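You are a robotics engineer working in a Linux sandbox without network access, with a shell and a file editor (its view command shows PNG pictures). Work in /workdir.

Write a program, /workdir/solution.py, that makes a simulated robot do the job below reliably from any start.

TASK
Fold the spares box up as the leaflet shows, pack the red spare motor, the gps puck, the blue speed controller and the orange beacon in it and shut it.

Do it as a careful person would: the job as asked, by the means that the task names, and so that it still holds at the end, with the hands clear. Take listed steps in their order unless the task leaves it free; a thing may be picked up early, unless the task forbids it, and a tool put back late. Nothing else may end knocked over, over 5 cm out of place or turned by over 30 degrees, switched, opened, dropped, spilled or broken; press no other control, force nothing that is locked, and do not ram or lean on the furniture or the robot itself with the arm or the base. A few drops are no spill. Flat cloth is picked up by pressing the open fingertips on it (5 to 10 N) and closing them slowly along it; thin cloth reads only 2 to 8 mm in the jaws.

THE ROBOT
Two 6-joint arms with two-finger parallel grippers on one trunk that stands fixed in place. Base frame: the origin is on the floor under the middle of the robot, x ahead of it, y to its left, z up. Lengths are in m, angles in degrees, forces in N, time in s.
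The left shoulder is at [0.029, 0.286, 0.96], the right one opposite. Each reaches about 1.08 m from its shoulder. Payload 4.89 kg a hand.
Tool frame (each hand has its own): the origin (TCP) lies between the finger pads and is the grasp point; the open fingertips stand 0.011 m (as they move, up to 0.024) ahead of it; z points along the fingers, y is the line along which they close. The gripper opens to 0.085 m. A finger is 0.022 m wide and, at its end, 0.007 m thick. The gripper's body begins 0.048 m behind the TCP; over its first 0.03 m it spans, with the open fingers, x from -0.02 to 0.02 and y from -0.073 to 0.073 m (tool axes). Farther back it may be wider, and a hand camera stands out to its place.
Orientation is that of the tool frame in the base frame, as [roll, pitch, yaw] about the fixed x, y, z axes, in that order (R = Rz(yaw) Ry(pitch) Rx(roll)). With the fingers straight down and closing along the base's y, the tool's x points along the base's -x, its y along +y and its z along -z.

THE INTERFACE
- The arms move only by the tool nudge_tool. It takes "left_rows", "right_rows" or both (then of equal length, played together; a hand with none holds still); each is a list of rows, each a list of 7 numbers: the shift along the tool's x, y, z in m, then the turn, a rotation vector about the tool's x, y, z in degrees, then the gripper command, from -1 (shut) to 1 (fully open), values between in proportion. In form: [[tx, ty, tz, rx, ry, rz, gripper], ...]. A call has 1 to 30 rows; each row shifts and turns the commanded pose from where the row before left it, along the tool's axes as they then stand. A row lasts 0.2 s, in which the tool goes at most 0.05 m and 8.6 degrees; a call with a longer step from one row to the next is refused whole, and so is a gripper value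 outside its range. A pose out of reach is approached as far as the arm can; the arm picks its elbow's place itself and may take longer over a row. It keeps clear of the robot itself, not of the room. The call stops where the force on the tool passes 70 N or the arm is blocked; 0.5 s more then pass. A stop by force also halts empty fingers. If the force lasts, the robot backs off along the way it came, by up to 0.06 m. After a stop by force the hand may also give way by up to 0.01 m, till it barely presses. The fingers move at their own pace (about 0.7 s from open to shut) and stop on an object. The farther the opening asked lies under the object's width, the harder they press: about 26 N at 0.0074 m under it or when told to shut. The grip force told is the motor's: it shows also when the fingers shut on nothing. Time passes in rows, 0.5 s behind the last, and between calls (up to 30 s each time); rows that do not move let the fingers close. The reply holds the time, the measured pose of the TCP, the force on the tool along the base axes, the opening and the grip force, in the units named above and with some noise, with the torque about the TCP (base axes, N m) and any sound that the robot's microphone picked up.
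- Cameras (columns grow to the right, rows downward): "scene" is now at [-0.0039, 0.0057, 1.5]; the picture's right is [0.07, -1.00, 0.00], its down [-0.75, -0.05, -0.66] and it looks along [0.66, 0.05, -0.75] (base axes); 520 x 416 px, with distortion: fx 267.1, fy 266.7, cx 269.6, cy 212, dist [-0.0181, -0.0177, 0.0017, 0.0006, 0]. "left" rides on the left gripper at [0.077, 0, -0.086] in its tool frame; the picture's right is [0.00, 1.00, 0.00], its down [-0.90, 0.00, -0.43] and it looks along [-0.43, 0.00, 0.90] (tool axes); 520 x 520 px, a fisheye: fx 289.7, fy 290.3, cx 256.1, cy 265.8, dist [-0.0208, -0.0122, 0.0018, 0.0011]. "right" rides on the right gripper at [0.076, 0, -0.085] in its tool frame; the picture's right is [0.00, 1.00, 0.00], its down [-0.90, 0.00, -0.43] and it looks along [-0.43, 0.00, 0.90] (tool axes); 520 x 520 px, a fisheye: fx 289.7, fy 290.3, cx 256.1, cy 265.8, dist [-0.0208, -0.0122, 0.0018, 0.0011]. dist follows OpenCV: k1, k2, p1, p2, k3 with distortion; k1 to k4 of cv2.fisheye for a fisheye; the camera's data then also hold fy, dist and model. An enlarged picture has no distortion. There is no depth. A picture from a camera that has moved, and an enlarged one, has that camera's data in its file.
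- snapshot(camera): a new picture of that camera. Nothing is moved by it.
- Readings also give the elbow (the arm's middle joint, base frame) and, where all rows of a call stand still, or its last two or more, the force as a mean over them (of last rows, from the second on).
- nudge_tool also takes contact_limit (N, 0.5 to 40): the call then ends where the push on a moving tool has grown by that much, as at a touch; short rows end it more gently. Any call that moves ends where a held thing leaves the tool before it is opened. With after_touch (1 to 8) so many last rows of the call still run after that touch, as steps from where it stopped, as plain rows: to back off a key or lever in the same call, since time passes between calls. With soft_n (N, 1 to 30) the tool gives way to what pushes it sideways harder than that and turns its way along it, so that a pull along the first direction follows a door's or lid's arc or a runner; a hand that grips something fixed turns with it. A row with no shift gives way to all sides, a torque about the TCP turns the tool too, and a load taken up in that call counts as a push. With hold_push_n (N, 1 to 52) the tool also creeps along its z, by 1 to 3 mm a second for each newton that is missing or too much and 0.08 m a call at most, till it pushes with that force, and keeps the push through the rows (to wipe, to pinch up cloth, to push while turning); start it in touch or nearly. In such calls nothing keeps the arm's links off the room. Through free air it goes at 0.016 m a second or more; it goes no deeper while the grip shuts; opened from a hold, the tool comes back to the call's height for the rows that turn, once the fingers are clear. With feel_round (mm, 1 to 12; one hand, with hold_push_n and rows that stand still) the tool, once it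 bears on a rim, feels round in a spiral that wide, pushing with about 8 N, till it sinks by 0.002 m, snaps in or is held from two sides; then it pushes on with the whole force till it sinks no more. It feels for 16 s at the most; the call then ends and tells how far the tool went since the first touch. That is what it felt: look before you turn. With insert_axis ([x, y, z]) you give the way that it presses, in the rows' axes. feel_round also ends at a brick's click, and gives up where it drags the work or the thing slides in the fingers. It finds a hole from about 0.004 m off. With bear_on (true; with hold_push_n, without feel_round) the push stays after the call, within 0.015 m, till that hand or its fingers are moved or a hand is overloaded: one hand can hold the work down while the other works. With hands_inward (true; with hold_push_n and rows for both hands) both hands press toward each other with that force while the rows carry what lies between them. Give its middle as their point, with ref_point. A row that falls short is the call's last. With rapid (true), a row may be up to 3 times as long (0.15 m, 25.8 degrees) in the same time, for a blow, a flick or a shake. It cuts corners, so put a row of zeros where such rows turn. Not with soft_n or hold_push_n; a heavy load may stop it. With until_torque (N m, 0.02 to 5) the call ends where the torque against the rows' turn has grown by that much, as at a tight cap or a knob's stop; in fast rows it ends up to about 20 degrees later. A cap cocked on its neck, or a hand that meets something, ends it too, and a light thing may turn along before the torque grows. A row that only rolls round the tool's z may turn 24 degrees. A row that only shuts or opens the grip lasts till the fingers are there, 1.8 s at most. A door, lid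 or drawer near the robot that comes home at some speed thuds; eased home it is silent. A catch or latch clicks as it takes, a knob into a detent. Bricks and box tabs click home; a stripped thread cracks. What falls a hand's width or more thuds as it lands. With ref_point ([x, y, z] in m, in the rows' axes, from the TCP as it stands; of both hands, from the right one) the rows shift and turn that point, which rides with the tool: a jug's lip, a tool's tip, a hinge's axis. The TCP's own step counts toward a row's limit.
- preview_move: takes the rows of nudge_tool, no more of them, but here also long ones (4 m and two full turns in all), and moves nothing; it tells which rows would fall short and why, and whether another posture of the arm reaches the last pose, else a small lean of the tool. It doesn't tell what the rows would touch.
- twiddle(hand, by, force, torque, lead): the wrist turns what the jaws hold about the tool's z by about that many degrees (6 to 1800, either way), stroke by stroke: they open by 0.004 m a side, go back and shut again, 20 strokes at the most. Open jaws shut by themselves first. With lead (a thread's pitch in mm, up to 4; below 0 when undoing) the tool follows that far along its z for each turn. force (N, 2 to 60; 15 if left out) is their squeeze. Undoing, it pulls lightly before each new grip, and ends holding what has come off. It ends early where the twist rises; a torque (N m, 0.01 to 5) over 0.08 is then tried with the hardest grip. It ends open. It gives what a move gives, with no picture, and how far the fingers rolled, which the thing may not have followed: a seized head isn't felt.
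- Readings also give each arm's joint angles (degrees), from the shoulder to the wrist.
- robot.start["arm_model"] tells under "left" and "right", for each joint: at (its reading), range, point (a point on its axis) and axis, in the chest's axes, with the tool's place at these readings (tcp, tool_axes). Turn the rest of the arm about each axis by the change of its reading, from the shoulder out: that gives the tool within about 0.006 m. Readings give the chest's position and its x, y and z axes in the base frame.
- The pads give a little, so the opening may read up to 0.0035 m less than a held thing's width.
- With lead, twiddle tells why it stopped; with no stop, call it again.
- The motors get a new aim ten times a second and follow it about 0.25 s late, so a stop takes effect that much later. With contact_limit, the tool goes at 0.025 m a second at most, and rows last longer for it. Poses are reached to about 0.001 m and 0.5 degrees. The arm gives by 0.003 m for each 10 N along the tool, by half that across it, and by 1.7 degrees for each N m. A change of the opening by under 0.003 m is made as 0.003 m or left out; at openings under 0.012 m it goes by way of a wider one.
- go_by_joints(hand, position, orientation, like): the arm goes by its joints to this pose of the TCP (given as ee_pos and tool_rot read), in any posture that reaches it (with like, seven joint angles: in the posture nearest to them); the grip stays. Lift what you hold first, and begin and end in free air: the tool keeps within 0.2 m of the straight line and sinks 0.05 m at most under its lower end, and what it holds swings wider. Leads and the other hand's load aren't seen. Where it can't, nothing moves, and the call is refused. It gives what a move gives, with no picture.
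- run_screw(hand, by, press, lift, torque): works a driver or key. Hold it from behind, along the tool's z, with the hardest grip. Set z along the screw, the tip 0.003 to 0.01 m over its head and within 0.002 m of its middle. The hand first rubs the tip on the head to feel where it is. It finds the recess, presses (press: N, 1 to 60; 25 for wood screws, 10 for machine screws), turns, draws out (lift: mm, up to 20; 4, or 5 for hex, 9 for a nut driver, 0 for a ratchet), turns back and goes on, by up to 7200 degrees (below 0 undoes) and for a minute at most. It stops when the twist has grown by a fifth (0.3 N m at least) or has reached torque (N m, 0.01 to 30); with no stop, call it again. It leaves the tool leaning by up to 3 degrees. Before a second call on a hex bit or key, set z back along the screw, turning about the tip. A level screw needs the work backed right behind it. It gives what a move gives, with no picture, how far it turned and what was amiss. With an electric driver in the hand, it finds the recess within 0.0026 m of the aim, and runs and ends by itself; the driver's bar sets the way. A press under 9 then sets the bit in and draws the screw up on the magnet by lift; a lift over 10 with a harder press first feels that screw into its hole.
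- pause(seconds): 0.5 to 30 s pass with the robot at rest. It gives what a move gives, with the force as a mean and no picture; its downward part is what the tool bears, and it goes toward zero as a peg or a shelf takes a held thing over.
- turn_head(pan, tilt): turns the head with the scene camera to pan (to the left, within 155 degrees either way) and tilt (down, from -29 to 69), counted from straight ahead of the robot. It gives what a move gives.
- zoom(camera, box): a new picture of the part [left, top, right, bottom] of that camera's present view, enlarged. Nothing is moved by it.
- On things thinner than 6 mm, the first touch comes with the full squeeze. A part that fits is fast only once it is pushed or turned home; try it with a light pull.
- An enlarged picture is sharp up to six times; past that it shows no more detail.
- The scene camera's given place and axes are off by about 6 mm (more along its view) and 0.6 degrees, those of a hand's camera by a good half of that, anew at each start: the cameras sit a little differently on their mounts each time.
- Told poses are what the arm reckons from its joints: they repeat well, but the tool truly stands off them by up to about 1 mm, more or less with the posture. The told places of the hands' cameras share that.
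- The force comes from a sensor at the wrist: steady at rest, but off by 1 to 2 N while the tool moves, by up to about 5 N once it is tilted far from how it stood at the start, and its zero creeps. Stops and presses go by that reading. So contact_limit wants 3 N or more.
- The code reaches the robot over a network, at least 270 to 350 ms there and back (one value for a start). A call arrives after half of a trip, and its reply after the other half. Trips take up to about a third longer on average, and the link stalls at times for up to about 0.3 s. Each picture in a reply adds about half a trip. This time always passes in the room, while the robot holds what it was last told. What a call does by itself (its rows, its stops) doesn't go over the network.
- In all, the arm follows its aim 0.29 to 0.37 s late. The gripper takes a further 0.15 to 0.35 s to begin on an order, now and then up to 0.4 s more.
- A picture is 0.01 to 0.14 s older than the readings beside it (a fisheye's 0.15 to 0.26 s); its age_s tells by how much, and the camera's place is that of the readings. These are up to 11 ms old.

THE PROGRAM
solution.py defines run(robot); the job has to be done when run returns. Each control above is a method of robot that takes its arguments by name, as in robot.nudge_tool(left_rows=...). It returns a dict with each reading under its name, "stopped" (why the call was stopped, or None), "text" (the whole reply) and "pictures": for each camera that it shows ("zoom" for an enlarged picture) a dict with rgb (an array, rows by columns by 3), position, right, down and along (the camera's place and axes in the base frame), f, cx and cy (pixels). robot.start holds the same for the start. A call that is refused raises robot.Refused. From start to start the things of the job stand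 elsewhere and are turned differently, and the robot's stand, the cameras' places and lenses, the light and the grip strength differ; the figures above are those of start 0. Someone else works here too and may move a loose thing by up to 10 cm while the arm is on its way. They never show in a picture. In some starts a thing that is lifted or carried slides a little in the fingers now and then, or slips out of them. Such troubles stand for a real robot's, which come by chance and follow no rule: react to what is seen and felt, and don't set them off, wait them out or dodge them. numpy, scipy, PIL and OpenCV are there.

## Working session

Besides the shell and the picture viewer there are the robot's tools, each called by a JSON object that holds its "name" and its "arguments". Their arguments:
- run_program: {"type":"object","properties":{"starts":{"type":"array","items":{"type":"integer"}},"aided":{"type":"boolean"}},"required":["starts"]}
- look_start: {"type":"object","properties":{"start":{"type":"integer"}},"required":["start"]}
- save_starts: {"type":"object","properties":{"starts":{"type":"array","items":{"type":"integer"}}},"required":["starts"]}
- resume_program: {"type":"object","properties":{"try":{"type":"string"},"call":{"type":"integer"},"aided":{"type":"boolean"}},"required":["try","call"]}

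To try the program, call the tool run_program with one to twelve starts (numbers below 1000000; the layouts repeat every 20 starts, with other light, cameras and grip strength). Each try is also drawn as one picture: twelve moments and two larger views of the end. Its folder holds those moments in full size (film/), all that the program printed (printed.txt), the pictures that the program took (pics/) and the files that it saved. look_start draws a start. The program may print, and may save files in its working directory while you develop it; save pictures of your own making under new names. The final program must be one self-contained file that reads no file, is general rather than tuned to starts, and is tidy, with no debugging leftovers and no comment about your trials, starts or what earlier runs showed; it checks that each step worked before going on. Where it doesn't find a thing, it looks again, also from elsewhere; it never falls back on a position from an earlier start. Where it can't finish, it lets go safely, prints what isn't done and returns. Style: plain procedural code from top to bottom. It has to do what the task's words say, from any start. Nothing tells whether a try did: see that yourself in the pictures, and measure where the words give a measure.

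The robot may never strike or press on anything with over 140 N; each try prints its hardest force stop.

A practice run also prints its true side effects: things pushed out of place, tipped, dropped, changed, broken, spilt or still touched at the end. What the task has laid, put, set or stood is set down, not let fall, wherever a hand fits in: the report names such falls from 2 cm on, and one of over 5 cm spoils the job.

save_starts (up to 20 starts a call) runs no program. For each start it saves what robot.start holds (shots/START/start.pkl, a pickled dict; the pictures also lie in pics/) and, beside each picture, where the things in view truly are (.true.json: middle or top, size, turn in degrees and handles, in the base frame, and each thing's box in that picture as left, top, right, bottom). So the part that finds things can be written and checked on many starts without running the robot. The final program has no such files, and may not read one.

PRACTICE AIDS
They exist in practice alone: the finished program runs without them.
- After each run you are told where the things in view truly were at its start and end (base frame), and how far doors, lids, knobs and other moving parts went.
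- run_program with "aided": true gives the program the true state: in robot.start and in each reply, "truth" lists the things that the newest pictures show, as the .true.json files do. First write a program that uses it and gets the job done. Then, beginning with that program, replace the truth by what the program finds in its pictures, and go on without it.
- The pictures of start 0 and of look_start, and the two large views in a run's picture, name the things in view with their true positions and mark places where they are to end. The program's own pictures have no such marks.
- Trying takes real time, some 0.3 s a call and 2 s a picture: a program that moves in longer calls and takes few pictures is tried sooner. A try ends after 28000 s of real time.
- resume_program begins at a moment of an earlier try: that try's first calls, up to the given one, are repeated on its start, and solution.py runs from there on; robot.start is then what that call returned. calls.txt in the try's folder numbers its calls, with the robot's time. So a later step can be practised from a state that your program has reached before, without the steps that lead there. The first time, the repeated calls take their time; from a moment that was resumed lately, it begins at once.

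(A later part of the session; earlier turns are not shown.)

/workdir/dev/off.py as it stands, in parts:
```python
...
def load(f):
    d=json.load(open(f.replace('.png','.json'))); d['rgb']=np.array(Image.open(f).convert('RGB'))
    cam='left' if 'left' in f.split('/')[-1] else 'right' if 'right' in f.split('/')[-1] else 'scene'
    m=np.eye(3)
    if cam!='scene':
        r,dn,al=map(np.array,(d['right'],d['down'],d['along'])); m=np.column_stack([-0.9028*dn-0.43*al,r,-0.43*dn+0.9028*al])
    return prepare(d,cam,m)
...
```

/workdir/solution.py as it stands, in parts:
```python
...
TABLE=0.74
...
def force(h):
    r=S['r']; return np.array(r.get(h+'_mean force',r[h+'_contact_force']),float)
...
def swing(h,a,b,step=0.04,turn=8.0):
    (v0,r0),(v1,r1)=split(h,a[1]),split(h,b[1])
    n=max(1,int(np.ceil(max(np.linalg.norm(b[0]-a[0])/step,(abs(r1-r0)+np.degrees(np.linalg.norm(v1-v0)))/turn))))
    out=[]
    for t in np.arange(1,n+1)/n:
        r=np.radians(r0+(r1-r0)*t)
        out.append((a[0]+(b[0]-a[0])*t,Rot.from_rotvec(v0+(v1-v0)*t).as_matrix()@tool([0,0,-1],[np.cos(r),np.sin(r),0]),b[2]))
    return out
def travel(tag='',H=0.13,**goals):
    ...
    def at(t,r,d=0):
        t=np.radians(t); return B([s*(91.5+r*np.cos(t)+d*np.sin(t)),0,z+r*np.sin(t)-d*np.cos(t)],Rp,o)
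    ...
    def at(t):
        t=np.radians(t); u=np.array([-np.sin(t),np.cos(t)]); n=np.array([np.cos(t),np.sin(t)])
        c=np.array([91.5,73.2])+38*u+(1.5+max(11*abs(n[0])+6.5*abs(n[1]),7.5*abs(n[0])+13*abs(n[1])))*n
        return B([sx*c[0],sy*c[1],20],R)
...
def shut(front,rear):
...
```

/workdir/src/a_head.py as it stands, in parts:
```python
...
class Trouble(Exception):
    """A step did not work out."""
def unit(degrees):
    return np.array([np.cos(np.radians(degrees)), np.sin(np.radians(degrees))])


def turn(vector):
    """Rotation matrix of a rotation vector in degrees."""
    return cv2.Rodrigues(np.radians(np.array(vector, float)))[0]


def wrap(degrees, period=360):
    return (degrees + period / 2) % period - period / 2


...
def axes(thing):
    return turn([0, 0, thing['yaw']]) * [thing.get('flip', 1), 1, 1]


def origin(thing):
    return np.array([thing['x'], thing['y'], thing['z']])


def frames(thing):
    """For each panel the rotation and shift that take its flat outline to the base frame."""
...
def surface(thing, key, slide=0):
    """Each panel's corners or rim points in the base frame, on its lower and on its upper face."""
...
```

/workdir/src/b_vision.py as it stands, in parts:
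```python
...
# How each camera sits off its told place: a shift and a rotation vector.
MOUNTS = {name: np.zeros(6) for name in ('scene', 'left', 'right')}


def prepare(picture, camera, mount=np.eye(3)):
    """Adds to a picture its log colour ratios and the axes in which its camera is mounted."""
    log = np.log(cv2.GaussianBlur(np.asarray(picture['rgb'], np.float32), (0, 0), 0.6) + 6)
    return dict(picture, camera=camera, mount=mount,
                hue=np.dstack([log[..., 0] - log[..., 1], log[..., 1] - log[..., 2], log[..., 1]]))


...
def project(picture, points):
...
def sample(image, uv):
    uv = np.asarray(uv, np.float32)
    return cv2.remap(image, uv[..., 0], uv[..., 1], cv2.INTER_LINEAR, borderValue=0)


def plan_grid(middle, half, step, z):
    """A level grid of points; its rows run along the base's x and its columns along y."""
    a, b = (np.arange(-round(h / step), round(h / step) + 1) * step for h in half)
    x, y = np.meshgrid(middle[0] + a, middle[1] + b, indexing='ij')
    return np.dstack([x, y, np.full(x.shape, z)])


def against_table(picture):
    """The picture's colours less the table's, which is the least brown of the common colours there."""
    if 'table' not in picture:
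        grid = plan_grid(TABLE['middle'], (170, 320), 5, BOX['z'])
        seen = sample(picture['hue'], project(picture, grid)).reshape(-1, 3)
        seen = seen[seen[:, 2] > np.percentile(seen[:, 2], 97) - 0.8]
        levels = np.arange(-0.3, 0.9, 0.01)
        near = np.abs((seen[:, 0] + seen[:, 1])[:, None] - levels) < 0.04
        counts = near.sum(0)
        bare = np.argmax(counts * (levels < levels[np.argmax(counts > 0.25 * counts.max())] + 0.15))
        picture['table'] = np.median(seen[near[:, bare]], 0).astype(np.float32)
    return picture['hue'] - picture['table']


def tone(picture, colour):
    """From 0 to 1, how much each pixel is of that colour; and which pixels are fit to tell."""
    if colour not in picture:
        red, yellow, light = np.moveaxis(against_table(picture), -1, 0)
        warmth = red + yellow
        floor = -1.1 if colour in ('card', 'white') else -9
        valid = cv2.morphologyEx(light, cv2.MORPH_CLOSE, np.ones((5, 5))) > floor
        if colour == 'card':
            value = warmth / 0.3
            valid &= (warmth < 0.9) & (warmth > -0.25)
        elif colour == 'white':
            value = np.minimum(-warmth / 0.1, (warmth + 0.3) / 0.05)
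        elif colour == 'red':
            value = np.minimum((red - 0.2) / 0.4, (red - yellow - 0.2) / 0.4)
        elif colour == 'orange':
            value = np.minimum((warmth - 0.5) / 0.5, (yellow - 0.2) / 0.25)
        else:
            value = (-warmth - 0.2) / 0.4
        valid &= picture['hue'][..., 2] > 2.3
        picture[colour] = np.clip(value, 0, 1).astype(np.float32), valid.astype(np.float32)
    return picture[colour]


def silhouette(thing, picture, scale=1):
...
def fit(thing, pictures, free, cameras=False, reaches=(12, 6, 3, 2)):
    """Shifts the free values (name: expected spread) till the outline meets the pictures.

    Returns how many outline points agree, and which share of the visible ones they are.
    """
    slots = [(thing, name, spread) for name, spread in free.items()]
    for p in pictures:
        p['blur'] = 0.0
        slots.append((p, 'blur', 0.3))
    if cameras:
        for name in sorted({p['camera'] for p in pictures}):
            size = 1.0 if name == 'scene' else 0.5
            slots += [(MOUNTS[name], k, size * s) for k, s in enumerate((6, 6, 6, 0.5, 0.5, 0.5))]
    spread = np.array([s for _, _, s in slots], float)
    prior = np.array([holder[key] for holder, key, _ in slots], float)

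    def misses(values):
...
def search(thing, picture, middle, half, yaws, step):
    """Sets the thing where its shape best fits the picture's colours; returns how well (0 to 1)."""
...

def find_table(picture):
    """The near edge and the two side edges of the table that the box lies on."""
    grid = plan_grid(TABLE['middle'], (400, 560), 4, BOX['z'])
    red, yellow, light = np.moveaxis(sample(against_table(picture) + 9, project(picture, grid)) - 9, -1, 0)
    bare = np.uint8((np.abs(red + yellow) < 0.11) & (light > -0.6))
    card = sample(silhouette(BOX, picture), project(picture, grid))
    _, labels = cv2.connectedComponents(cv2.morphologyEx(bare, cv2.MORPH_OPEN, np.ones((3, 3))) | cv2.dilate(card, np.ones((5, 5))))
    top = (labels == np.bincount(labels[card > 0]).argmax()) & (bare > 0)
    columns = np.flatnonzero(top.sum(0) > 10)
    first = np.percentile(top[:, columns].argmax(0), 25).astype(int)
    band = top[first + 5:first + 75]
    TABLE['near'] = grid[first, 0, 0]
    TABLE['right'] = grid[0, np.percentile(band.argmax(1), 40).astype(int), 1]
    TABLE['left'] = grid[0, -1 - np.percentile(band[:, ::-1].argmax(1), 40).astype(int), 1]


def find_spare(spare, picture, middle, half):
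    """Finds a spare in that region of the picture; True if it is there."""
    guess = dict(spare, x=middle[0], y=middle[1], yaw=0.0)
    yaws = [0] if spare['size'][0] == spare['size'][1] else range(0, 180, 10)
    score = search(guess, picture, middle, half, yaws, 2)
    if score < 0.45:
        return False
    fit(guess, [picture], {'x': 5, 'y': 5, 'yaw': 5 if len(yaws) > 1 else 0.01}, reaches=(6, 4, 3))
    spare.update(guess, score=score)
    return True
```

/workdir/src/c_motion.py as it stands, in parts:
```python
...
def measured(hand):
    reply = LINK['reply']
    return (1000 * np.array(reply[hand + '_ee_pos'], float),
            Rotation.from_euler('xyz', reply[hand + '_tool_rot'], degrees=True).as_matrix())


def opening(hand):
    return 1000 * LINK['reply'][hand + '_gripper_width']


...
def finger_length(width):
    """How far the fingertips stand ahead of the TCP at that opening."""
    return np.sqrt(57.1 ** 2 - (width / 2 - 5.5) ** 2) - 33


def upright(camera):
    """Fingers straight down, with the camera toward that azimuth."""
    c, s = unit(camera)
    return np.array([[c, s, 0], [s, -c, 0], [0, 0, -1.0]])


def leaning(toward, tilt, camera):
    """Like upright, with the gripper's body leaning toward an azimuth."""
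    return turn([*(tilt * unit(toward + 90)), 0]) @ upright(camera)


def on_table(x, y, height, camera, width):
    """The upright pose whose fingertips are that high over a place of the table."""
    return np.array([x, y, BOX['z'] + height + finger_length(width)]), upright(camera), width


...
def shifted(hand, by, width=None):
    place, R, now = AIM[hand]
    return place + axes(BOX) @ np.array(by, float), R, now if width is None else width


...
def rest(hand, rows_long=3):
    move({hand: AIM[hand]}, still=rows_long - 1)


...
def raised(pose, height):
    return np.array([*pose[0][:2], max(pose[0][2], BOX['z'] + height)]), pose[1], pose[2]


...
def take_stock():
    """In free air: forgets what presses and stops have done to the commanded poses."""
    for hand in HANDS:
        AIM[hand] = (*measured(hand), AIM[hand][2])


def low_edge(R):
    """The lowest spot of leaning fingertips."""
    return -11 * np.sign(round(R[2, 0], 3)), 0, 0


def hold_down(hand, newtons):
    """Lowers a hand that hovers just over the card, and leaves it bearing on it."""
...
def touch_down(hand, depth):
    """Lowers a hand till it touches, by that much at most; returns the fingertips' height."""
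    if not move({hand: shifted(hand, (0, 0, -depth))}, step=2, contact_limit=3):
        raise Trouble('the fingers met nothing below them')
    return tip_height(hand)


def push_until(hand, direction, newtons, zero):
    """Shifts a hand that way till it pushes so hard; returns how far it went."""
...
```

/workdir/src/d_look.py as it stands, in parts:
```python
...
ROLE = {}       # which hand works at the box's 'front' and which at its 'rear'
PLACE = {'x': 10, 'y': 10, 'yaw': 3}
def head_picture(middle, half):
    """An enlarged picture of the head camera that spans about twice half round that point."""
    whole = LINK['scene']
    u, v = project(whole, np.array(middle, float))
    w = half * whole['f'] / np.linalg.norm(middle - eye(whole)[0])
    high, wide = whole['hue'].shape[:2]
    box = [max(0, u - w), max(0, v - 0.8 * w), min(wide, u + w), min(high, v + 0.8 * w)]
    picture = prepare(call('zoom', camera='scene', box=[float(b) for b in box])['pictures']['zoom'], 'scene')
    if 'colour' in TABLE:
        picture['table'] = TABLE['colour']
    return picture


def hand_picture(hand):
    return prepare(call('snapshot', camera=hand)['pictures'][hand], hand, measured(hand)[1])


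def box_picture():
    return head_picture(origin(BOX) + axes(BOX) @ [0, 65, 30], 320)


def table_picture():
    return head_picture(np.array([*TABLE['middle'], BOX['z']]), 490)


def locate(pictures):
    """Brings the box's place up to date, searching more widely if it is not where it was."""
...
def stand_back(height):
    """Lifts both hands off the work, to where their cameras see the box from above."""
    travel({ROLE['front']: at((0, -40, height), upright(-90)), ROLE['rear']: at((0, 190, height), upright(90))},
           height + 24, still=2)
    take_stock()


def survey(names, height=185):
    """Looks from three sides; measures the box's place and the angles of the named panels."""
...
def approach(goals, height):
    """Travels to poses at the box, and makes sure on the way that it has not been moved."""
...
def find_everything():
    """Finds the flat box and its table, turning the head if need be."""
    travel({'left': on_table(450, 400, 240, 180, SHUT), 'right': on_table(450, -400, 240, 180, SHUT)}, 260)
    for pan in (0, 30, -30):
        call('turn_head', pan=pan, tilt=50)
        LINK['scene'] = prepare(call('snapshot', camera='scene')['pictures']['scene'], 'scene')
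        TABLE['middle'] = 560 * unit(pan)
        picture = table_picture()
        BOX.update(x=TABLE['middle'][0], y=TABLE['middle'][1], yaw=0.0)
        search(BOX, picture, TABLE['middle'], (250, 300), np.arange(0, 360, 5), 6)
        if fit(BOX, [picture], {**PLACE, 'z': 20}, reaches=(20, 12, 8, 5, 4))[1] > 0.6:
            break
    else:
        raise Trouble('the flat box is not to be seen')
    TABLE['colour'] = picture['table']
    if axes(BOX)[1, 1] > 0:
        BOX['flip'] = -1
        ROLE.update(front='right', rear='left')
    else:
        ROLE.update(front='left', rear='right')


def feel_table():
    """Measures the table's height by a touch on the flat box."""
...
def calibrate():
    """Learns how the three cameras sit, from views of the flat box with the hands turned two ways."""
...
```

```bash
cd /workdir; python3 - <<'EOF'
s=open('/workdir/src/b_vision.py').read()
a=s.index("def against_table"); b=s.index("def tone")
s=s[:a]+'''def against_table(picture):
    """The picture's colours less the table's, which is the least brown of the common colours there."""
    if picture['camera'] not in TABLE_COLOUR:
        grid = plan_grid(TABLE['middle'], TABLE['half'], 4, BOX['z'])
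        seen = sample(picture['hue'], project(picture, grid)).reshape(-1, 3)
        seen = seen[seen[:, 2] >= np.percentile(seen[:, 2], 99) - 0.8]
        levels = np.arange(-0.3, 0.9, 0.01)
        near = np.abs((seen[:, 0] + seen[:, 1])[:, None] - levels) < 0.04
        counts = near.sum(0)
        bare = np.argmax(counts * (levels < levels[np.argmax(counts > 0.25 * counts.max())] + 0.15))
        TABLE_COLOUR[picture['camera']] = np.median(seen[near[:, bare]], 0).astype(np.float32)
    return picture['hue'] - TABLE_COLOUR[picture['camera']]


'''+s[b:]
s=s.replace("""for name in ('scene', 'left', 'right')}
""","""for name in ('scene', 'left', 'right')}
TABLE_COLOUR = {}
""")
a=s.index("def find_table"); 
s=s[:a]+'''def find_table(picture):
    """Finds the near edge and the side edges of the table that the box lies on."""
    grid = plan_grid(TABLE['middle'], (400, 560), 4, BOX['z'])
    uv = project(picture, grid)
    red, yellow, light = np.moveaxis(against_table(picture), -1, 0)
    bare = sample(np.uint8((np.abs(red + yellow) < 0.11) & (light > -0.6)), uv)
    card = sample(silhouette(BOX, picture), uv)
    joined = cv2.morphologyEx(bare, cv2.MORPH_OPEN, np.ones((3, 3))) | cv2.dilate(card, np.ones((5, 5)))
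    labels = cv2.connectedComponents(joined)[1]
    top = (labels == np.bincount(labels[card > 0]).argmax()) & (bare > 0)
    first = int(np.percentile(top[:, top.sum(0) > 10].argmax(0), 25))
    band = top[first + 5:first + 75]
    near = grid[first, 0, 0]
    right = grid[0, int(np.percentile(band.argmax(1), 40)), 1]
    left = grid[0, -1 - int(np.percentile(band[:, ::-1].argmax(1), 40)), 1]
    TABLE.update(near=near, right=right, left=left, middle=np.array([near + 220, (left + right) / 2]),
                 half=np.array([220, (left - right) / 2]))


def find_spare(spare, picture, middle, half):
    """Looks for a spare in that region of the table; True if it is there."""
    guess = dict(spare, x=middle[0], y=middle[1], yaw=0.0)
    is_round = spare['size'][0] == spare['size'][1]
    if search(guess, picture, middle, half, [0] if is_round else range(0, 180, 10), 2) < 0.4:
        return False
    fit(guess, [picture], {'x': 5, 'y': 5, **({} if is_round else {'yaw': 6})}, reaches=(6, 4, 3))
    spare.update(guess)
    return True


'''
s=s.replace("slots.append((p, 'blur', 0.3))","slots.append((p, 'blur', 0.3 if thing is BOX else 1.0))")
s=s.replace("value = np.minimum((red - 0.2) / 0.4, (red - yellow - 0.2) / 0.4)","value = np.minimum((red - 0.15) / 0.3, (red - yellow - 0.1) / 0.3)")
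open('/workdir/src/b_vision.py','w').write(s)
s=open('/workdir/src/d_look.py').read()
s=s.replace("""    picture = prepare(call('zoom', camera='scene', box=[float(b) for b in box])['pictures']['zoom'], 'scene')
    if 'colour' in TABLE:
        picture['table'] = TABLE['colour']
    return picture
""","""    return prepare(call('zoom', camera='scene', box=[float(b) for b in box])['pictures']['zoom'], 'scene')
""")
s=s.replace("        TABLE['middle'] = 560 * unit(pan)\n","        TABLE.update(middle=560 * unit(pan), half=(170, 260))\n        TABLE_COLOUR.clear()\n")
s=s.replace("    TABLE['colour'] = picture['table']\n","")
open('/workdir/src/d_look.py','w').write(s)
EOF
cat > src/e_spares.py <<'EOF'
# ---------------------------------------------------------------- moving the spares

# A zone is (thing, X from, X to, Y from, Y to, height): a block that is fixed in the thing's frame.
FLAT_BOX = [(BOX, -140, 140, -133, 262, 3), (BOX, -88, 88, -182, 308, 3)]
FINGER_ROOM = [(BOX, -168, 168, -13, 13, 3), (BOX, -157, 157, 198, 224, 3), (BOX, -13, 13, -210, 338, 3)]
OPEN_BOX = [(BOX, -94, -89, -79, 79, 52), (BOX, 89, 94, -79, 79, 52), (BOX, -94, 94, -79, -67, 52),
            (BOX, -94, 94, 70, 130, 52), (BOX, -90, 90, 100, 170, 120), (BOX, -90, 90, 140, 230, 175)]


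def zone_of(spare):
    length, width = spare['size']
    return spare, -length / 2, length / 2, -width / 2, width / 2, spare['height']


def radius(spare):
    length, width = spare['size']
    return length / 2 if length == width else np.hypot(length, width) / 2


def local(thing, points):
    return (np.asarray(points, float)[..., :2] - origin(thing)[:2]) @ axes(thing)[:2, :2]


def gap(points, zones, frame=None):
    """The level distance from each point to the nearest zone."""
    gaps = [np.full(np.shape(points)[:-1], 999.0)]
    for thing, x0, x1, y0, y1, _ in zones:
        p = local(frame or thing, points)
        gaps.append(np.linalg.norm(p - np.clip(p, (x0, y0), (x1, y1)), axis=-1))
    return np.min(gaps, 0)


def room_for_gripper(place, camera, width, tips, zones):
    """How far the upright gripper, with its fingertips that high, stays from the zones."""
    parts = [(82, 0, 30, 107), (-43, 0, 25, 108), (0, 0, 45, 100)]
    for side in (-1, 1):
        parts += [(0, side * (width / 2 + 3), 11, 0), (0, side * (width / 2 + 17), 14, 42), (0, side * 60, 18, 80)]
    return min(gap(place + x * unit(camera) + y * unit(camera + 90), [z for z in zones if z[5] > tips + up]) - size
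               for x, y, size, up in parts)


def best_grasp(spare, hand, zones):
    """The camera's azimuth and the spare's width for the grasp that has most room."""
    length, width = spare['size']
    if length == width:
        grasps = [(camera, width) for camera in range(0, 360, 15)]
    else:
        grasps = [(spare['yaw'] + a, length if a % 180 else width) for a in (0, 90, 180, 270)]

    def merit(grasp):
        camera, across = grasp
        room = room_for_gripper(origin(spare)[:2], camera, across + 18, 4, zones)
        off = abs(wrap(camera - (165 if hand == 'left' else -165)))
        return min(room, 12) - 0.03 * off - 20 * (off > 140) - 5 * (across > width)
    return max(grasps, key=merit)


def find_spares(spares):
    """Finds the spares on the table with the head camera, or else with a hand's."""
    picture = table_picture()
    for spare in spares:
        if not find_spare(spare, picture, TABLE['middle'] + (30, 0), TABLE['half'] + (40, 15)):
            look_closer(spare)


def look_closer(spare):
    for dx in (100, -60):
        goals = {hand: on_table(TABLE['middle'][0] + dx, TABLE['middle'][1] + 220 * side, 260, 180, SHUT)
                 for hand, side in zip(HANDS, (1, -1))}
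        travel(goals, 280, still=2)
        for hand in HANDS:
            if find_spare(spare, hand_picture(hand), TABLE['middle'] + (30, 0), TABLE['half'] + (40, 15)):
                return
    raise Trouble(f'the {spare["name"]} is not to be seen')


def pick_up(spare, zones, height):
    """Grips a spare where it lies, coming in at that height; returns the hand and the width gripped."""
    hand = 'left' if spare['y'] > TABLE['middle'][1] else 'right'
    other = HANDS[hand == 'left']
    zones = zones + [zone_of(s) for s in SPARES if s is not spare]
    camera, width = best_grasp(spare, hand, zones)
    lying = spare['z'] - BOX['z']
    aside = on_table(450, 400 if other == 'left' else -400, 240, 180, SHUT)
    travel({hand: on_table(spare['x'], spare['y'], 75, camera, width + 20), other: aside}, height, still=2)
    take_stock()
    if not find_spare(spare, hand_picture(hand), origin(spare), (25, 25)):
        raise Trouble(f'the {spare["name"]} is no longer there')
    if spare['size'][0] != spare['size'][1]:
        camera += wrap(spare['yaw'] - camera, 90)
    move({hand: on_table(spare['x'], spare['y'], lying + spare['height'] + 12, camera, width + 20)}, step=25)
    place, R, _ = on_table(spare['x'], spare['y'], lying + 3, camera, width)
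    if move({hand: (place, R, width + 20)}, step=5, contact_limit=8):
        raise Trouble(f'a finger came down on the {spare["name"]}')
    move({hand: (place, R, SHUT)}, still=5)
    if not -6 < opening(hand) - width < 4:
        move({hand: (place, R, width + 20)}, still=4)
        raise Trouble(f'the grip missed the {spare["name"]}')
    return hand, camera, width


def carry(hand, width, stops):
    """Takes what the hand holds through stops of (x, y, height of its underside, camera's azimuth)."""
    way = [AIM[hand]]
    for x, y, height, camera in stops:
        way += swing(hand, way[-1], (*on_table(x, y, height + 3, camera, width)[:2], SHUT))
    move({hand: way[1:]}, step=49, angle=8.5)
    if opening(hand) < width - 7:
        raise Trouble('a spare has slipped from the fingers')


def set_down(hand, width):
    """Lowers what the hand holds till it stands, and lets go."""
    try:
        if not move({hand: shifted(hand, (0, 0, -26))}, step=3, contact_limit=4):
            raise Trouble('a spare found nothing to stand on')
    finally:
        move({hand: shifted(hand, (0, 0, 0), width + 12)}, still=4)
    move({hand: shifted(hand, (0, 0, 60))}, step=20)


def lie_on_the_way(goal, points):
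    """The distance from points to what the flat box covers on its way to the goal, and needs there."""
    gaps = [gap(points, FINGER_ROOM, goal)]
    for t in np.linspace(0, 1, 8):
        gaps.append(gap(points, FLAT_BOX, part_way(goal, t)))
    return np.min(gaps, 0)


def part_way(goal, t):
    return dict(BOX, x=BOX['x'] + (goal['x'] - BOX['x']) * t, y=BOX['y'] + (goal['y'] - BOX['y']) * t,
                yaw=BOX['yaw'] + wrap(goal['yaw'] - BOX['yaw']) * t)


def in_the_way(goal):
    return [spare for spare in SPARES if lie_on_the_way(goal, origin(spare)) < radius(spare) + 10]


def work_place():
    """Where to fold: square to the table, just inside its near edge, with the fewest spares in the way."""
    flip = BOX['flip']
    middles = np.arange(max(TABLE['right'] + 280, -70), min(TABLE['left'] - 280, 70) + 1, 5)
    goals = [dict(BOX, x=max(TABLE['near'] + 158, 505), y=y + 65 * flip, yaw=180.0 if flip > 0 else 0.0)
             for y in (middles if len(middles) else [TABLE['middle'][1]])]
    return min(goals, key=lambda g: 300 * len(in_the_way(g)) + abs(g['y'] - 65 * flip) + 0.2 * abs(g['y'] - BOX['y']))


def put_aside(spare, goal):
    """Moves a spare to the nearest free spot of the table that the box will not need."""
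    spots = plan_grid((TABLE['near'] + 175, TABLE['middle'][1]), (135, TABLE['half'][1] - 32), 8, 0).reshape(-1, 3)
    others = gap(spots, [zone_of(s) for s in SPARES if s is not spare]) - radius(spare)
    room = np.minimum(lie_on_the_way(goal, spots) - radius(spare) - 20, others - 35)
    x, y, _ = spots[np.argmax(np.minimum(room, 0) - 0.02 * np.linalg.norm(spots[:, :2] - origin(spare)[:2], axis=1))]
    hand, camera, width = pick_up(spare, [], 150)
    carry(hand, width, [(spare['x'], spare['y'], 30, camera), (x, y, 30, camera), (x, y, 15, camera)])
    set_down(hand, width)


def stand_aside():
    travel({'left': on_table(450, 400, 240, 180, SHUT), 'right': on_table(450, -400, 240, 180, SHUT)}, 260)
    take_stock()


def clear_the_way():
    """Finds the table and the spares and makes room for folding; returns where the box is to lie."""
    stand_aside()
    picture = table_picture()
    fit(BOX, [picture], PLACE)
    find_table(picture)
    find_spares(SPARES)
    goal = work_place()
    for _ in range(8):
        if not in_the_way(goal):
            return goal
        try:
            put_aside(in_the_way(goal)[0], goal)
        except Trouble as trouble:
            print(f'Making room: {trouble}.')
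        stand_aside()
        find_spares(SPARES)
    raise Trouble('there is no room to fold')


def slide_box(goal):
    """Slides the box with a fingertip on its floor and one on its lid, till it lies at the goal."""
    spots = {ROLE['front']: ((0, -45), -90), ROLE['rear']: ((0, 180), 90)}
    for _ in range(8):
        locate([box_picture()])
        off = local(goal, origin(BOX))
        if abs(off[0]) < 5 and abs(off[1]) < 9 and abs(wrap(BOX['yaw'] - goal['yaw'])) < 1.8:
            return
        approach({hand: at((*spot, 10), upright(camera)) for hand, (spot, camera) in spots.items()}, 90)
        move({hand: shifted(hand, (0, 0, -9.5)) for hand in spots}, step=4, still=1)
        far = max(np.linalg.norm(local(BOX, origin(goal) + axes(goal) @ [*spot, 0]) - spot) for spot, _ in spots.values())
        # The fingers slip on the card, so they go farther than it has to.
        ways = {hand: [] for hand in spots}
        for t in np.linspace(0, min(1.35, 130 / far), 5)[1:]:
            frame = part_way(goal, t)
            for hand in spots:
                spin = turn([0, 0, frame['yaw'] - BOX['yaw']])
                ways[hand].append((origin(frame) + spin @ (AIM[hand][0] - origin(BOX)), spin @ AIM[hand][1], SHUT))
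        move(ways, step=5, hold_push_n=6)
        move({hand: shifted(hand, (0, 0, 70)) for hand in spots}, step=25, still=2)
        take_stock()
        BOX.update(part_way(goal, 0.6 * t))
        search(BOX, box_picture(), origin(BOX), (80, 80), BOX['yaw'] + np.arange(-24, 25, 3), 4)
    raise Trouble('the box does not slide into place')


EOF
cat > src/f_fold.py <<'EOF'
# ---------------------------------------------------------------- folding

SIDES = {1: '+', -1: '-'}


def hover(x, y, R, width):
    """The pose from which a holding hand comes down on the card at that point."""
    return at((x, y, 12), R, low_edge(R), width)


def meet_edge(hand, pose_at, length, direction, newtons):
    """Sets a fingertip on the table and against an edge; returns its height and its distance from the crease."""
    rest(hand)
    zero = force(hand)
    table = touch_down(hand, 13)
    move({hand: pose_at(0, length - 1, table)}, step=3, still=3)
    return table, length - 1 - push_until(hand, direction, newtons, zero)


def fold_flap(name, hand, azimuth, length, middle, camera, peak, holder, hold_pose, height):
    """Lifts a panel by friction on its edge, bends it to the peak angle and holds it there to set."""
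    outward = np.array([*unit(azimuth), 0])
    leading = (-11 * np.sign(np.cos(np.radians(azimuth - camera))), 0, 0)

    def pose_at(angle, r, z=1.5, off=0.0):
        c, s = unit(angle)
        return at(np.array([*middle, z + r * s - off * c]) + outward * (r * c + off * s), upright(camera), leading)

    approach({holder: hold_pose, hand: pose_at(0, length + 6, 8)}, height)
    hold_down(holder, 42)
    if BOX[name] < 8:
        table, r = meet_edge(hand, pose_at, length, -outward, 13)
    else:
        table, r = 3, length - 4
    lift = [pose_at(a, r, table) for a in (4, 9, 15, 22, 30, 38, 46)]
    over = [pose_at(a, length - 8, off=1.5) for a in np.linspace(70, peak, 10)]
    move({hand: lift + [pose_at(54, r - 1.5), pose_at(62, r - 2.5, off=1)] + over})
    call('pause', seconds=7)
    move({hand: [pose_at(a, length - 6, off=1.5) for a in np.linspace(peak, 45, 7)] + [pose_at(40, length + 15)]})
    BOX[name] = 0.56 * peak


def fold_side(sx, peak):
    hand, holder = (ROLE['front'], ROLE['rear'])[::sx]
    azimuth = 90 - 90 * sx
    hold = hover(-40 * sx, 0, leaning(azimuth + 180, 30, 0), OPEN)
    fold_flap('side' + SIDES[sx], hand, azimuth, 48, (91.5 * sx, 0), 0, peak, holder, hold, 110)


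def fold_ears(sy, sides, peak):
    """Sweeps the ears at one end of the standing sides inward, while the other hand holds the box."""
    hand, holder = (ROLE['rear'], ROLE['front'])[::sy]

    def pose_at(sx, angle):
        c, s = unit(angle)
        off = 1.5 + max(11 * abs(c) + 6.5 * abs(s), 7.5 * abs(c) + 13 * abs(s))
        return at((sx * (91.5 - 38 * s + off * c), sy * (73.2 + 38 * c + off * s), 20), upright(0))

    def outside(sx):
        return at((sx * 128, sy * 111, 20), upright(0))

    approach({holder: hover(0, -145 * sy, leaning(-90 * sy, 15, -90 * sy), OPEN), hand: raised(outside(sides[0]), 110)}, 110)
    hold_down(holder, 20)
    for sx in sides:
        travel({hand: outside(sx)}, 100)
        move({hand: [pose_at(sx, a) for a in np.linspace(0, peak, 14)]}, step=12)
        call('pause', seconds=4)
        move({hand: [pose_at(sx, a) for a in np.linspace(peak, 60, 5)]})
        BOX[('back ear' if sy > 0 else 'front ear') + SIDES[sx]] = 88.0


def fold_front():
    """Raises the front wall, rolls the inner wall over the ears and presses its tabs home."""
    hand, holder = ROLE['front'], ROLE['rear']

    def pose_at(angle, r, z, tilt=0):
        c, s = unit(angle)
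        return at((0, -76.6 - r * c, z + r * s), leaning(-90, tilt, -90), (-11, 0, 0))

    approach({holder: hover(0, 28, leaning(90, 25, 90), OPEN), hand: pose_at(0, 110, 8)}, 110)
    hold_down(holder, 40)
    table, r = meet_edge(hand, pose_at, 102, np.array([0, 1, 0]), 12)
    arc = [(a, r, 0) for a in (2, 4, 7, 10, 14, 18, 23, 28)]
    arc += [(34, r, -4), (40, r, -8), (45, r - 1, -12), (50, r - 3, -15), (56, r - 7, -15), (62, r - 11, -10),
            (67, 87, -9), (72, 87, -8), (78, 87, -6), (84, 87, -5), (90, 87, -2), (96, 87, 0), (101, 86, 0), (107, 85, 0)]
    move({hand: [pose_at(a, r, table, tilt) for a, r, tilt in arc]})
    for y, z in ((-40, 73), (-31, 60), (-27, 50), (-25, 40), (-24, 30), (-26, 22)):
        move({hand: at((0, y, z), upright(-90), (-11, 0, 0))}, step=6, still=1)
    for y, z in ((-50, 14), (-54, 11), (-60, 10), (-66, 10), (-71, 11), (-76, 12), (-81, 12), (-86, 12)):
        move({hand: at((0, y, z), leaning(-90, -3, -90), (11, 0, 0))}, step=3, angle=3, still=2)
    move({hand: [at((0, -50, z), upright(-90), (11, 0, 0)) for z in (20, 70)]}, step=15)
    BOX.update({'front': 90.0, 'top': 85.0, 'inner': 95.0})
    BOX.update({name + a: 90.0 for name in ('side', 'front ear') for a in '+-'})


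def press_tabs():
    """Presses on the double wall, so that its tabs sit in their slots."""
    hand = ROLE['front']
    approach({hand: at((0, -73, 62), upright(-90))}, 110)
    touch_down(hand, 16)
    move({hand: shifted(hand, (0, 0, -9))}, step=2, still=2)
    BOX.update(top=88.0, inner=91.0)


def fold_back():
    """Holds the back wall on the table and swings the tray up about its crease."""
    hand, holder = ROLE['front'], ROLE['rear']

    def pose_at(angle, r):
        c, s = unit(angle)
        return at((0, 76.6 - r * c + 6.5 * s, 1.5 + r * s + 6.5 * c), leaning(-90, 10 - angle / 9, -90), (-11, 0, 0))

    approach({holder: hover(0, 108, leaning(90, 40, 90), SHUT), hand: pose_at(0, 165)}, 110)
    hold_down(holder, 30)
    rest(hand)
    zero = force(hand)
    move({hand: pose_at(0, 154)}, step=3, still=3)
    r = 154 - push_until(hand, np.array([0, 1, 0]), 11, zero)
    move({hand: [pose_at(a, r) for a in (2, 5, 9, 14, 20, 26, 32, 38, 44, 50, 56, 62, 68, 74, 79, 84, 88)]})
    call('pause', seconds=5)
    move({hand: [pose_at(a, r) for a in (82, 75, 68, 60, 54)]}, still=2)
    move({hand: [pose_at(54, r + 10), pose_at(54, r + 40)]}, still=2)
    BOX['floor'] = 39.0


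def fold_wing(sx):
    hand, holder = (ROLE['front'], ROLE['rear'])[::sx]
    x, tilt = (-33, 35) if sx > 0 else (65, 30)
    azimuth = 90 - 90 * sx
    hold = hover(x, 205, leaning(azimuth + 180, tilt, 0), 55)
    fold_flap('wing' + SIDES[sx], hand, azimuth, 40, (87 * sx, 211), 0, 172, holder, hold, 190)


def fold_lid_flap():
    """The flap is bent only a little past square, since its spring is what keeps the lid shut."""
    hold = hover(0, 140, leaning(-90, 10, -90), 55)
    fold_flap('flap', ROLE['rear'], 90, 39.3, (0, 268.7), 90, 100, ROLE['front'], hold, 190)


def slant(angle):
    return np.array([0, *unit(angle)])


def lower_tray():
    """Lifts the lid by its flap, which lets the tilted tray down onto the table."""
    hand, bend = ROLE['rear'], BOX['flap'] + 2

    def pose_at(angle, out, width):
        point = np.array([0, 76.6, 1.5]) + 192.1 * slant(angle) + out * slant(angle + bend)
        return at(point, leaning(90, 90 - angle - bend, 0), width=width)

    approach({hand: pose_at(0, 50, 28), ROLE['front']: at((0, -200, 200), upright(-90))}, 190)
    move({hand: pose_at(0, 17, 28)}, step=20)
    move({hand: pose_at(0, 17, SHUT)}, still=5)
    move({hand: [pose_at(a, 17, SHUT) for a in (4, 8, 12, 16, 20, 25, 30, 35, 40, 44, 48)]})
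    move({hand: pose_at(48, 17, 28)}, still=4)
    move({hand: pose_at(48, 70, 28)}, step=20)
    BOX.update(back=BOX['floor'] + 2, floor=0.0)


def shut_lid():
    """One hand raises the lid while the other steadies the box; that one then tucks the flap in."""
    front, rear = ROLE['front'], ROLE['rear']
    width, hinge = 46, np.array([0, 78, 50.5])

    def behind_lid(back, lid, r, tilt):
        off = 1.5 + 11 * abs(np.sin(np.radians(tilt + back + lid)))
        point = np.array([0, 76.6, 1.5]) + 49 * slant(back) + r * slant(back + lid) + off * slant(back + lid - 90)
        return at(point, leaning(90, tilt, 90))

    def astride(gape, bend, gap_over_lid=0):
        """One finger on the flap and the other over the lid."""
        c, s = unit(bend)
        tilt = np.degrees(np.arcsin((23 * s - 1.5 * c + 1.5 + gap_over_lid) / width)) - gape
        point = hinge + 143 * slant(180 - gape) + 23 * slant(180 - gape + bend) + 1.5 * slant(90 - gape + bend)
        return at(point, leaning(-90, tilt, 0), (0, width / 2, 0), width)

    def on_lid(gape, tilt, from_edge=24):
        point = hinge + (143 - from_edge) * slant(180 - gape) + 1.5 * slant(90 - gape)
        return at(point, leaning(-90, tilt, 0), (0, -width / 2, 0), width)

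    def behind_wall(y, z):
        return at((0, y, z), leaning(90, 10, 90), (-11, 0, 0))

    approach({front: at((0, -77.5, 62), leaning(-90, 40, -90), (-4, 0, 0)), rear: at((0, 290, 70), leaning(90, 30, 90))}, 270)
    touch_down(front, 18)
    move({front: shifted(front, (0, 0, -2.5))}, step=3, still=1)
    rise = [(25, 0, 116, 30), (35, 0, 114, 30), (45, 0, 112, 30), (55, 0, 107, 30), (65, 0, 100, 27), (75, 0, 92, 24),
            (85, 0, 85, 21), (88, 3, 82, 20), (89, 9, 80, 20), (90, 16, 77, 20), (90, 24, 75, 22), (90, 32, 73, 24),
            (90, 40, 72, 26), (90, 46, 72, 30), (90, 52, 72, 34), (90, 57, 72, 38), (90, 62, 72, 40), (90, 66, 72, 40)]
    move({rear: [behind_lid(*stage) for stage in rise]}, step=25, still=1)
    move({front: [shifted(front, by) for by in ((0, -12, 8), (0, -50, 25), (0, -60, 80))]})
    move({front: swing(front, AIM[front], on_lid(42, 0, 5))}, step=49, angle=8.5)
    move({front: [on_lid(29, -3, 20), astride(25, 42), astride(22, 42)]}, step=8, still=2)
    move({rear: [shifted(rear, (0, 12, 16))] + [behind_wall(y, z) for y, z in ((95, 90), (92, 40), (85, 40), (79, 40))]},
         step=20, still=2)
    bends = ((50, 0), (58, 0), (66, 1), (74, 2), (82, 3), (90, 3), (98, 3), (106, 3))
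    move({front: [astride(22, bend, over) for bend, over in bends]}, angle=5, still=2)
    move({front: [astride(gape, 106, over) for gape, over in ((20, 3), (18, 3), (16, 3), (14, 2), (12, 0))]}, still=2)
    move({front: [on_lid(12, 19, 38), on_lid(12, 20, 30), on_lid(11, 18)]}, angle=5, still=2)
    move({front: [on_lid(8, 12), on_lid(5, 8), on_lid(2, 5), on_lid(0, 5), on_lid(-0.7, 5)]}, angle=5)
    call('pause', seconds=8)
    move({front: [shifted(front, (0, 0, z)) for z in (3, 6, 10, 20, 40)]})
    move({rear: [shifted(rear, (0, y, 0)) for y in (3, 6, 10, 20, 40)]})
    BOX.update(back=88.0, lid=91.0, flap=90.0)


EOF
cat > src/g_main.py <<'EOF'
# ---------------------------------------------------------------- packing

SLOTS = {'red spare motor': (38, 35), 'gps puck': (-28, 30), 'blue speed controller': (38, -24), 'orange beacon': (-28, -28)}


def is_packed(spare):
    """Whether the spare lies on the box's floor, clear of where the lid's wings and flap come down."""
    x, y = local(BOX, surface(spare, 'corners')[0][:, 0]).T
    return np.abs(x).max() < 80 and y.min() > -59 and y.max() < 66


def pack(spare):
    hand, camera, width = pick_up(spare, OPEN_BOX, 230)
    x, y, _ = origin(BOX) + axes(BOX) @ [*SLOTS[spare['name']], 0]
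    over_box = BOX['yaw'] + 90
    over_box += 180 * (abs(wrap(over_box - (90 if hand == 'left' else -90))) > 90)
    height = 70
    while min(room_for_gripper(origin(spare)[:2] * (1 - t) + np.array([x, y]) * t, c, width, height, OPEN_BOX)
              for t in np.linspace(0, 1, 15) for c in (camera, over_box)) < 5:
        height += 20
    carry(hand, width, [(spare['x'], spare['y'], height, camera), (x, y, height, over_box), (x, y, 19, over_box)])
    set_down(hand, width)
    spare.update(x=x, y=y)


def look_into_box():
    """Finds every spare, in the box or on the table."""
    stand_back(215)
    pictures = [box_picture(), hand_picture(ROLE['front'])]
    locate(pictures)
    outside = []
    for spare in SPARES:
        spare['z'] = BOX['z'] + BOX['height']
        if not find_spare(spare, pictures[1], origin(BOX), (90, 75)):
            spare['z'] = BOX['z']
            outside.append(spare)
    if outside:
        find_spares(outside)


# ---------------------------------------------------------------- the job

def insist(what, action, is_done, tries=3):
    """Does a step and checks it, again if need be."""
    for attempt in range(tries):
        try:
            action(attempt)
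        except Trouble as trouble:
            print(f'While trying to {what}: {trouble}.')
        if is_done():
            return
        print(f'It did not work to {what}.')
    raise Trouble(f'could not {what}')


def within(limits, height=185):
    """Measures the named panels; True if all stand between their limits."""
    survey(list(limits), height)
    return all(low <= BOX[name] <= high for name, (low, high) in limits.items())


def get_ready():
    find_everything()
    feel_table()
    slide_box(clear_the_way())
    calibrate()


def fold_tray():
    for sx, a in SIDES.items():
        insist('fold a side up', lambda n: fold_side(sx, 152 + 8 * n), lambda: within({'side' + a: (72, 100)}))
    for sy, end in ((-1, 'front ear'), (1, 'back ear')):
        insist(f'turn the {end}s in',
               lambda n: fold_ears(sy, [sx for sx, a in SIDES.items() if BOX[end + a] < 70], 155 + 5 * n),
               lambda: within({end + a: (70, 125) for a in '+-'}))
    insist('fold the front wall', lambda n: fold_front(), lambda: within({'front': (82, 98)}))
    insist('press the tabs home', lambda n: press_tabs(), lambda: within({'front': (82, 98)}))


def fold_lid():
    insist('crease the back wall', lambda n: fold_back(), lambda: within({'floor': (25, 60)}))
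    for sx in (-1, 1):
        insist('fold a wing up', lambda n: fold_wing(sx), lambda: within({'wing' + SIDES[sx]: (91, 130)}))
    insist("fold the lid's flap", lambda n: fold_lid_flap(), lambda: within({'flap': (42, 72)}))
    insist('set the tray down', lambda n: lower_tray(), lambda: within({'floor': (0, 4), 'back': (25, 60)}, 215))


def pack_spares():
    look_into_box()
    for spare in SPARES:
        insist(f'pack the {spare["name"]}', lambda n: pack(spare), lambda: look_into_box() or is_packed(spare), tries=5)


def shut_box():
    insist('shut the lid', lambda n: shut_lid(), lambda: within({'back': (82, 98), 'lid': (84, 100)}, 260))


def let_go():
    move({hand: raised(AIM[hand], 260) for hand in HANDS})
    stand_aside()


def run(robot):
    LINK.update(robot=robot, reply=robot.start)
    AIM.update({hand: (*measured(hand), opening(hand) if opening(hand) < OPEN else OPEN) for hand in HANDS})
    stages = [('lay the box ready', get_ready), ('fold the tray', fold_tray), ('fold the lid', fold_lid),
              ('pack the spares', pack_spares), ('shut the box', shut_box)]
    try:
        while stages:
            stages[0][1]()
            stages.pop(0)
    except Trouble as trouble:
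        print(f'Stopped: {trouble}. Not done: {", ".join(name for name, _ in stages)}.')
    let_go()
EOF
cat > dev/wrap.py <<'EOF'


# ======== development only ========
import sys as _sys, pickle as _pickle, traceback as _tb, os as _os, copy as _copy
_LOG=open('log.txt','a'); _N=[0]; _TRUTH={}
def _log(s): _LOG.write('[%d %.0f] %s\n'%(_N[0],LINK['reply']['t'],s)); _LOG.flush()
_print=print
def print(*a): _print('[%d]'%_N[0],str(a[0])[:150]); _log('PRINT '+str(a[0]))
def _who(k=2):
    f=_sys._getframe(k); out=[]
    while f and len(out)<2:
        if not f.f_code.co_name.startswith(('_','<')): out.append('%s:%d'%(f.f_code.co_name,f.f_lineno))
        f=f.f_back
    return '<'.join(out)
_call=call
def _save():
    try: _pickle.dump(dict(BOX={k:v for k,v in BOX.items() if k!='panels'},SPARES=[{k:v for k,v in s.items() if k!='panels'} for s in SPARES],TABLE=TABLE,MOUNTS=MOUNTS,TC=TABLE_COLOUR,ROLE=ROLE,AIM=AIM,truth=_TRUTH.get('now'),who=_who(3)),open('st_%03d.pkl'%_N[0],'wb'))
    except Exception as e: _log('save %r'%e)
def call(control,**a):
    _N[0]+=1
    r=_call(control,**a)
    if control in ('zoom','snapshot'):
        T=r.get('truth') or []
        if isinstance(T,dict): T=T.get('things',[])
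        if _TRUTH.get('n')!=_N[0]-1: _TRUTH['now']={}
        _TRUTH['n']=_N[0]; _TRUTH['now'].update({t['name'].replace('spares box ',''):t for t in T}); _save()
    for l in r['text'].splitlines():
        if l.startswith('heard'): _log(l+' in '+_who())
    return r
_f=lambda v:','.join('%.1f'%x for x in v)
_move=move
def move(ways,**k):
    res='?'
    try:
        res=_move(ways,**k); return res
    except Trouble as e:
        res='TROUBLE '+str(e)[:200]+' '+' '.join(l for l in LINK['reply']['text'].splitlines() if 'out of reach' in l)[:250]; raise
    finally:
        if 'x' in BOX:
            s=_who()
            for h in HANDS:
                p,R=measured(h); tip=(p+R[:,2]*finger_length(AIM[h][2])-origin(BOX))@axes(BOX)
                if h in ways: s+=' |%s %s e %s F %s w%.0f'%(h[0],_f(tip),_f((p-AIM[h][0])@axes(BOX)),_f(force(h)),opening(h))
                elif np.linalg.norm(force(h))>4: s+=' |%s F %s'%(h[0],_f(force(h)))
            _log(s+(' '+str(res) if res else ''))
def _names():
    near,far=('right','left') if BOX['flip']>0 else ('left','right')
    M={'front':'front wall','top':'wall top','inner':'inner wall','back':'back wall','lid':'lid','flap':'lid flap'}
    for a,w in (('+',near),('-',far)): M.update({'side'+a:w+' side','wing'+a:w+' lid wing','front ear'+a:w+' front ear','back ear'+a:w+' back ear'})
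    return M
def _compare(tag):
    T=_TRUTH.get('now') or {}; s='%s at %.0f,%.0f,%.1f z%.1f'%(tag,BOX['x'],BOX['y'],wrap(BOX['yaw']),BOX['z']); M=_names(); P=frames(BOX); D=[]; Q=[]
    tilt=T.get('spares box',{}).get('tilt',0)
    for n,t in M.items():
        tr=T.get(t,{}).get('now')
        if tr is not None and n=='back': tr-=tilt
        if BOX[n] or (tr and abs(tr)>2): s+=' %s %.0f/%s'%(n.replace(' ear','E'),BOX[n],'?' if tr is None else '%.0f'%tr)
        if t in T and n in ('front','back','side+','side-','lid','flap'):
            part=BOX['panels'][n]; R,p=P[part['parent']]; q=R@part['crease']+p; D.append((q-1000*np.array(T[t]['pivot']))@axes(BOX)); Q.append((q-origin(BOX))@axes(BOX))
    if BOX['floor'] or tilt: s+=' tilt %.0f/%d'%(BOX['floor'],tilt)
    if D: s+=' ERR %s max %.1f'%(_f(np.mean(D,0)[:2]),np.abs(np.array(D)[:,:2]).max())
    _log(s)
def _after(name,fn):
    g=globals()[name]
    def _w(*a,**k):
        r=g(*a,**k); fn(r,*a,**k); return r
    globals()[name]=_w
_after('survey',lambda r,names,*a:_compare('SURVEY %s q%.2f'%(names,r)))
_after('calibrate',lambda r:(_compare('CALIB'),_log(' '.join('%s %s'%(n,_f(m)) for n,m in MOUNTS.items()))))
_after('locate',lambda r,p:_compare('locate') if len(p)==1 else None)
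_after('find_table',lambda r,p:_log('TABLE %s'%TABLE))
_after('work_place',lambda r:_log('GOAL %.0f %.0f %s'%(r['x'],r['y'],[s['colour'] for s in in_the_way(r)])))
def _sp(r,s,p,*a):
    t=(_TRUTH.get('now') or {}).get(s['name'])
    _log('SPARE %s %s %s'%(s['colour'],p['camera'],r)+(' at %.0f,%.0f'%(s['x'],s['y']) if r else '')+(' err %s'%_f([s['x']-1000*t['centre'][0],s['y']-1000*t['centre'][1],wrap(s['yaw']-t['yaw'],180)*(s['size'][0]!=s['size'][1])]) if t and r else '')+(' true %s tilt %s'%(t['centre'],t.get('tilt')) if t else ''))
_after('find_spare',_sp)
_run=run
def run(robot):
    try: _run(robot)
    except Exception: _log(_tb.format_exc()); _print(_tb.format_exc()[-600:])
    _print('end t',LINK['reply']['t'])
EOF
cat > dev/b.sh <<'EOF'
cd /workdir; cat src/[a-g]_*.py > final.py; cat final.py dev/wrap.py $1 > solution.py; python3 -m py_compile solution.py; python3 -m pyflakes final.py 2>/dev/null; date; wc -l final.py
EOF
cat > dev/e1.py <<'EOF'
def fold_lid(): raise Trouble('dev end')
EOF
sh dev/b.sh
```

```text
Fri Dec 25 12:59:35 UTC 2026
1210 final.py
```

```bash
cd /workdir; cat > dev/mock.py <<'EOF'
import pickle,sys,os
os.chdir('/tmp')
exec(open('/workdir/final.py').read())
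class R:
    Refused=KeyError
    def __init__(s):
        s.start=pickle.load(open('/workdir/shots/2/start.pkl','rb')); s.r=dict(s.start); s.t=0; s.n=0
        s.P={h:[np.array(s.r[h+'_ee_pos'],float),Rotation.from_euler('xyz',s.r[h+'_tool_rot'],degrees=True).as_matrix()] for h in HANDS}
    def nudge_tool(s,**k):
        r=dict(s.r,stopped=None,text=''); s.n+=1
        for h in HANDS:
            rows_=k.get(h+'_rows') or []
            if 'contact_limit' in k and k['contact_limit']<8 and rows_: rows_=rows_[:max(1,len(rows_)*2//3)]; r['stopped']='as was asked'
            assert len(rows_)<=30
            for w in rows_:
                assert np.linalg.norm(w[:3])<=0.05 and np.linalg.norm(w[3:6])<=8.6 and -1<=w[6]<=1,w
                s.P[h][0]=s.P[h][0]+s.P[h][1]@w[:3]; s.P[h][1]=s.P[h][1]@turn(w[3:6]); r[h+'_gripper_width']=(w[6]+1)*0.0425 if w[6]>-1 else s.held
            r[h+'_ee_pos']=s.P[h][0]; r[h+'_tool_rot']=Rotation.from_matrix(s.P[h][1]).as_euler('xyz',degrees=True)
            assert s.P[h][0][2]>0.72,s.P[h][0]
        s.t+=0.9+0.2*max(len(k.get(h+'_rows') or []) for h in HANDS); s.r=r; return r
    held=0
    def pause(s,seconds): s.t+=seconds; return dict(s.r,stopped=None)
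for flip in (1,-1):
    rb=R(); LINK.update(robot=rb,reply=rb.start); AIM.update({h:(*measured(h),OPEN) for h in HANDS})
    BOX.update({n:0. for n in BOX['panels']}); BOX.update(x=520.,y=65.*flip+20,yaw=90+90.*flip+10,flip=flip); ROLE.update(front=HANDS[flip<0],rear=HANDS[flip>0])
    TABLE.update(near=360,right=-350,left=350,middle=np.array([580,0.]),half=np.array([220,350]))
    for sp,p in zip(SPARES,((660,-229),(754,-94),(755,121),(639,310))): sp.update(x=p[0],y=p[1],z=740.,yaw=20.)
    locate=lambda p:None; box_picture=table_picture=lambda:None; hand_picture=lambda h:None; push_until=lambda *a:1.5; search=lambda *a:None; find_spare=lambda *a:True
    def T(n,f,*a):
        t=rb.t
        try: f(*a)
        except Trouble as e: print('T',e)
        stand_back(185); print(n,round(rb.t-t),end='; ')
    g=work_place(); print(g['x'],g['y'],[s['name'] for s in in_the_way(g)])
    T('feel',feel_table); BOX['z']=740.; [sp.update(z=740.) for sp in SPARES]
    rb.held=0.028; T('aside',put_aside,SPARES[0],g); rb.held=0
    T('slide',slide_box,g)
    T('side',fold_side,1,152); T('side',fold_side,-1,152); T('ears',fold_ears,-1,[1,-1],155); T('ears',fold_ears,1,[1,-1],155); T('front',fold_front); T('tabs',press_tabs); T('back',fold_back); T('wing',fold_wing,-1); T('wing',fold_wing,1); T('flap',fold_lid_flap); T('lower',lower_tray)
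    for sp in SPARES: rb.held=sp['size'][1]/1000; T('pack',pack,sp); print(is_packed(sp),end=' ')
    rb.held=0; T('shut',shut_lid); let_go(); print(rb.t,rb.n)
EOF
python3 dev/mock.py
```

```text
518 90 []
feel 16; aside 22; slide 20; side 36; side 36; ears 40; ears 40; front 50; tabs 10; back 30; wing 37; wing 37; flap 34; lower 20; pack 25; True pack 24; True pack 25; True pack 25; True shut 52; 583.1999999999996 206
518 -65 []
feel 15; aside 22; slide 20; side 36; side 36; ears 40; ears 40; front 50; tabs 10; back 30; wing 37; wing 37; flap 34; lower 20; pack 24; True pack 24; True pack 25; True pack 26; True shut 52; 582.5999999999995 206
```

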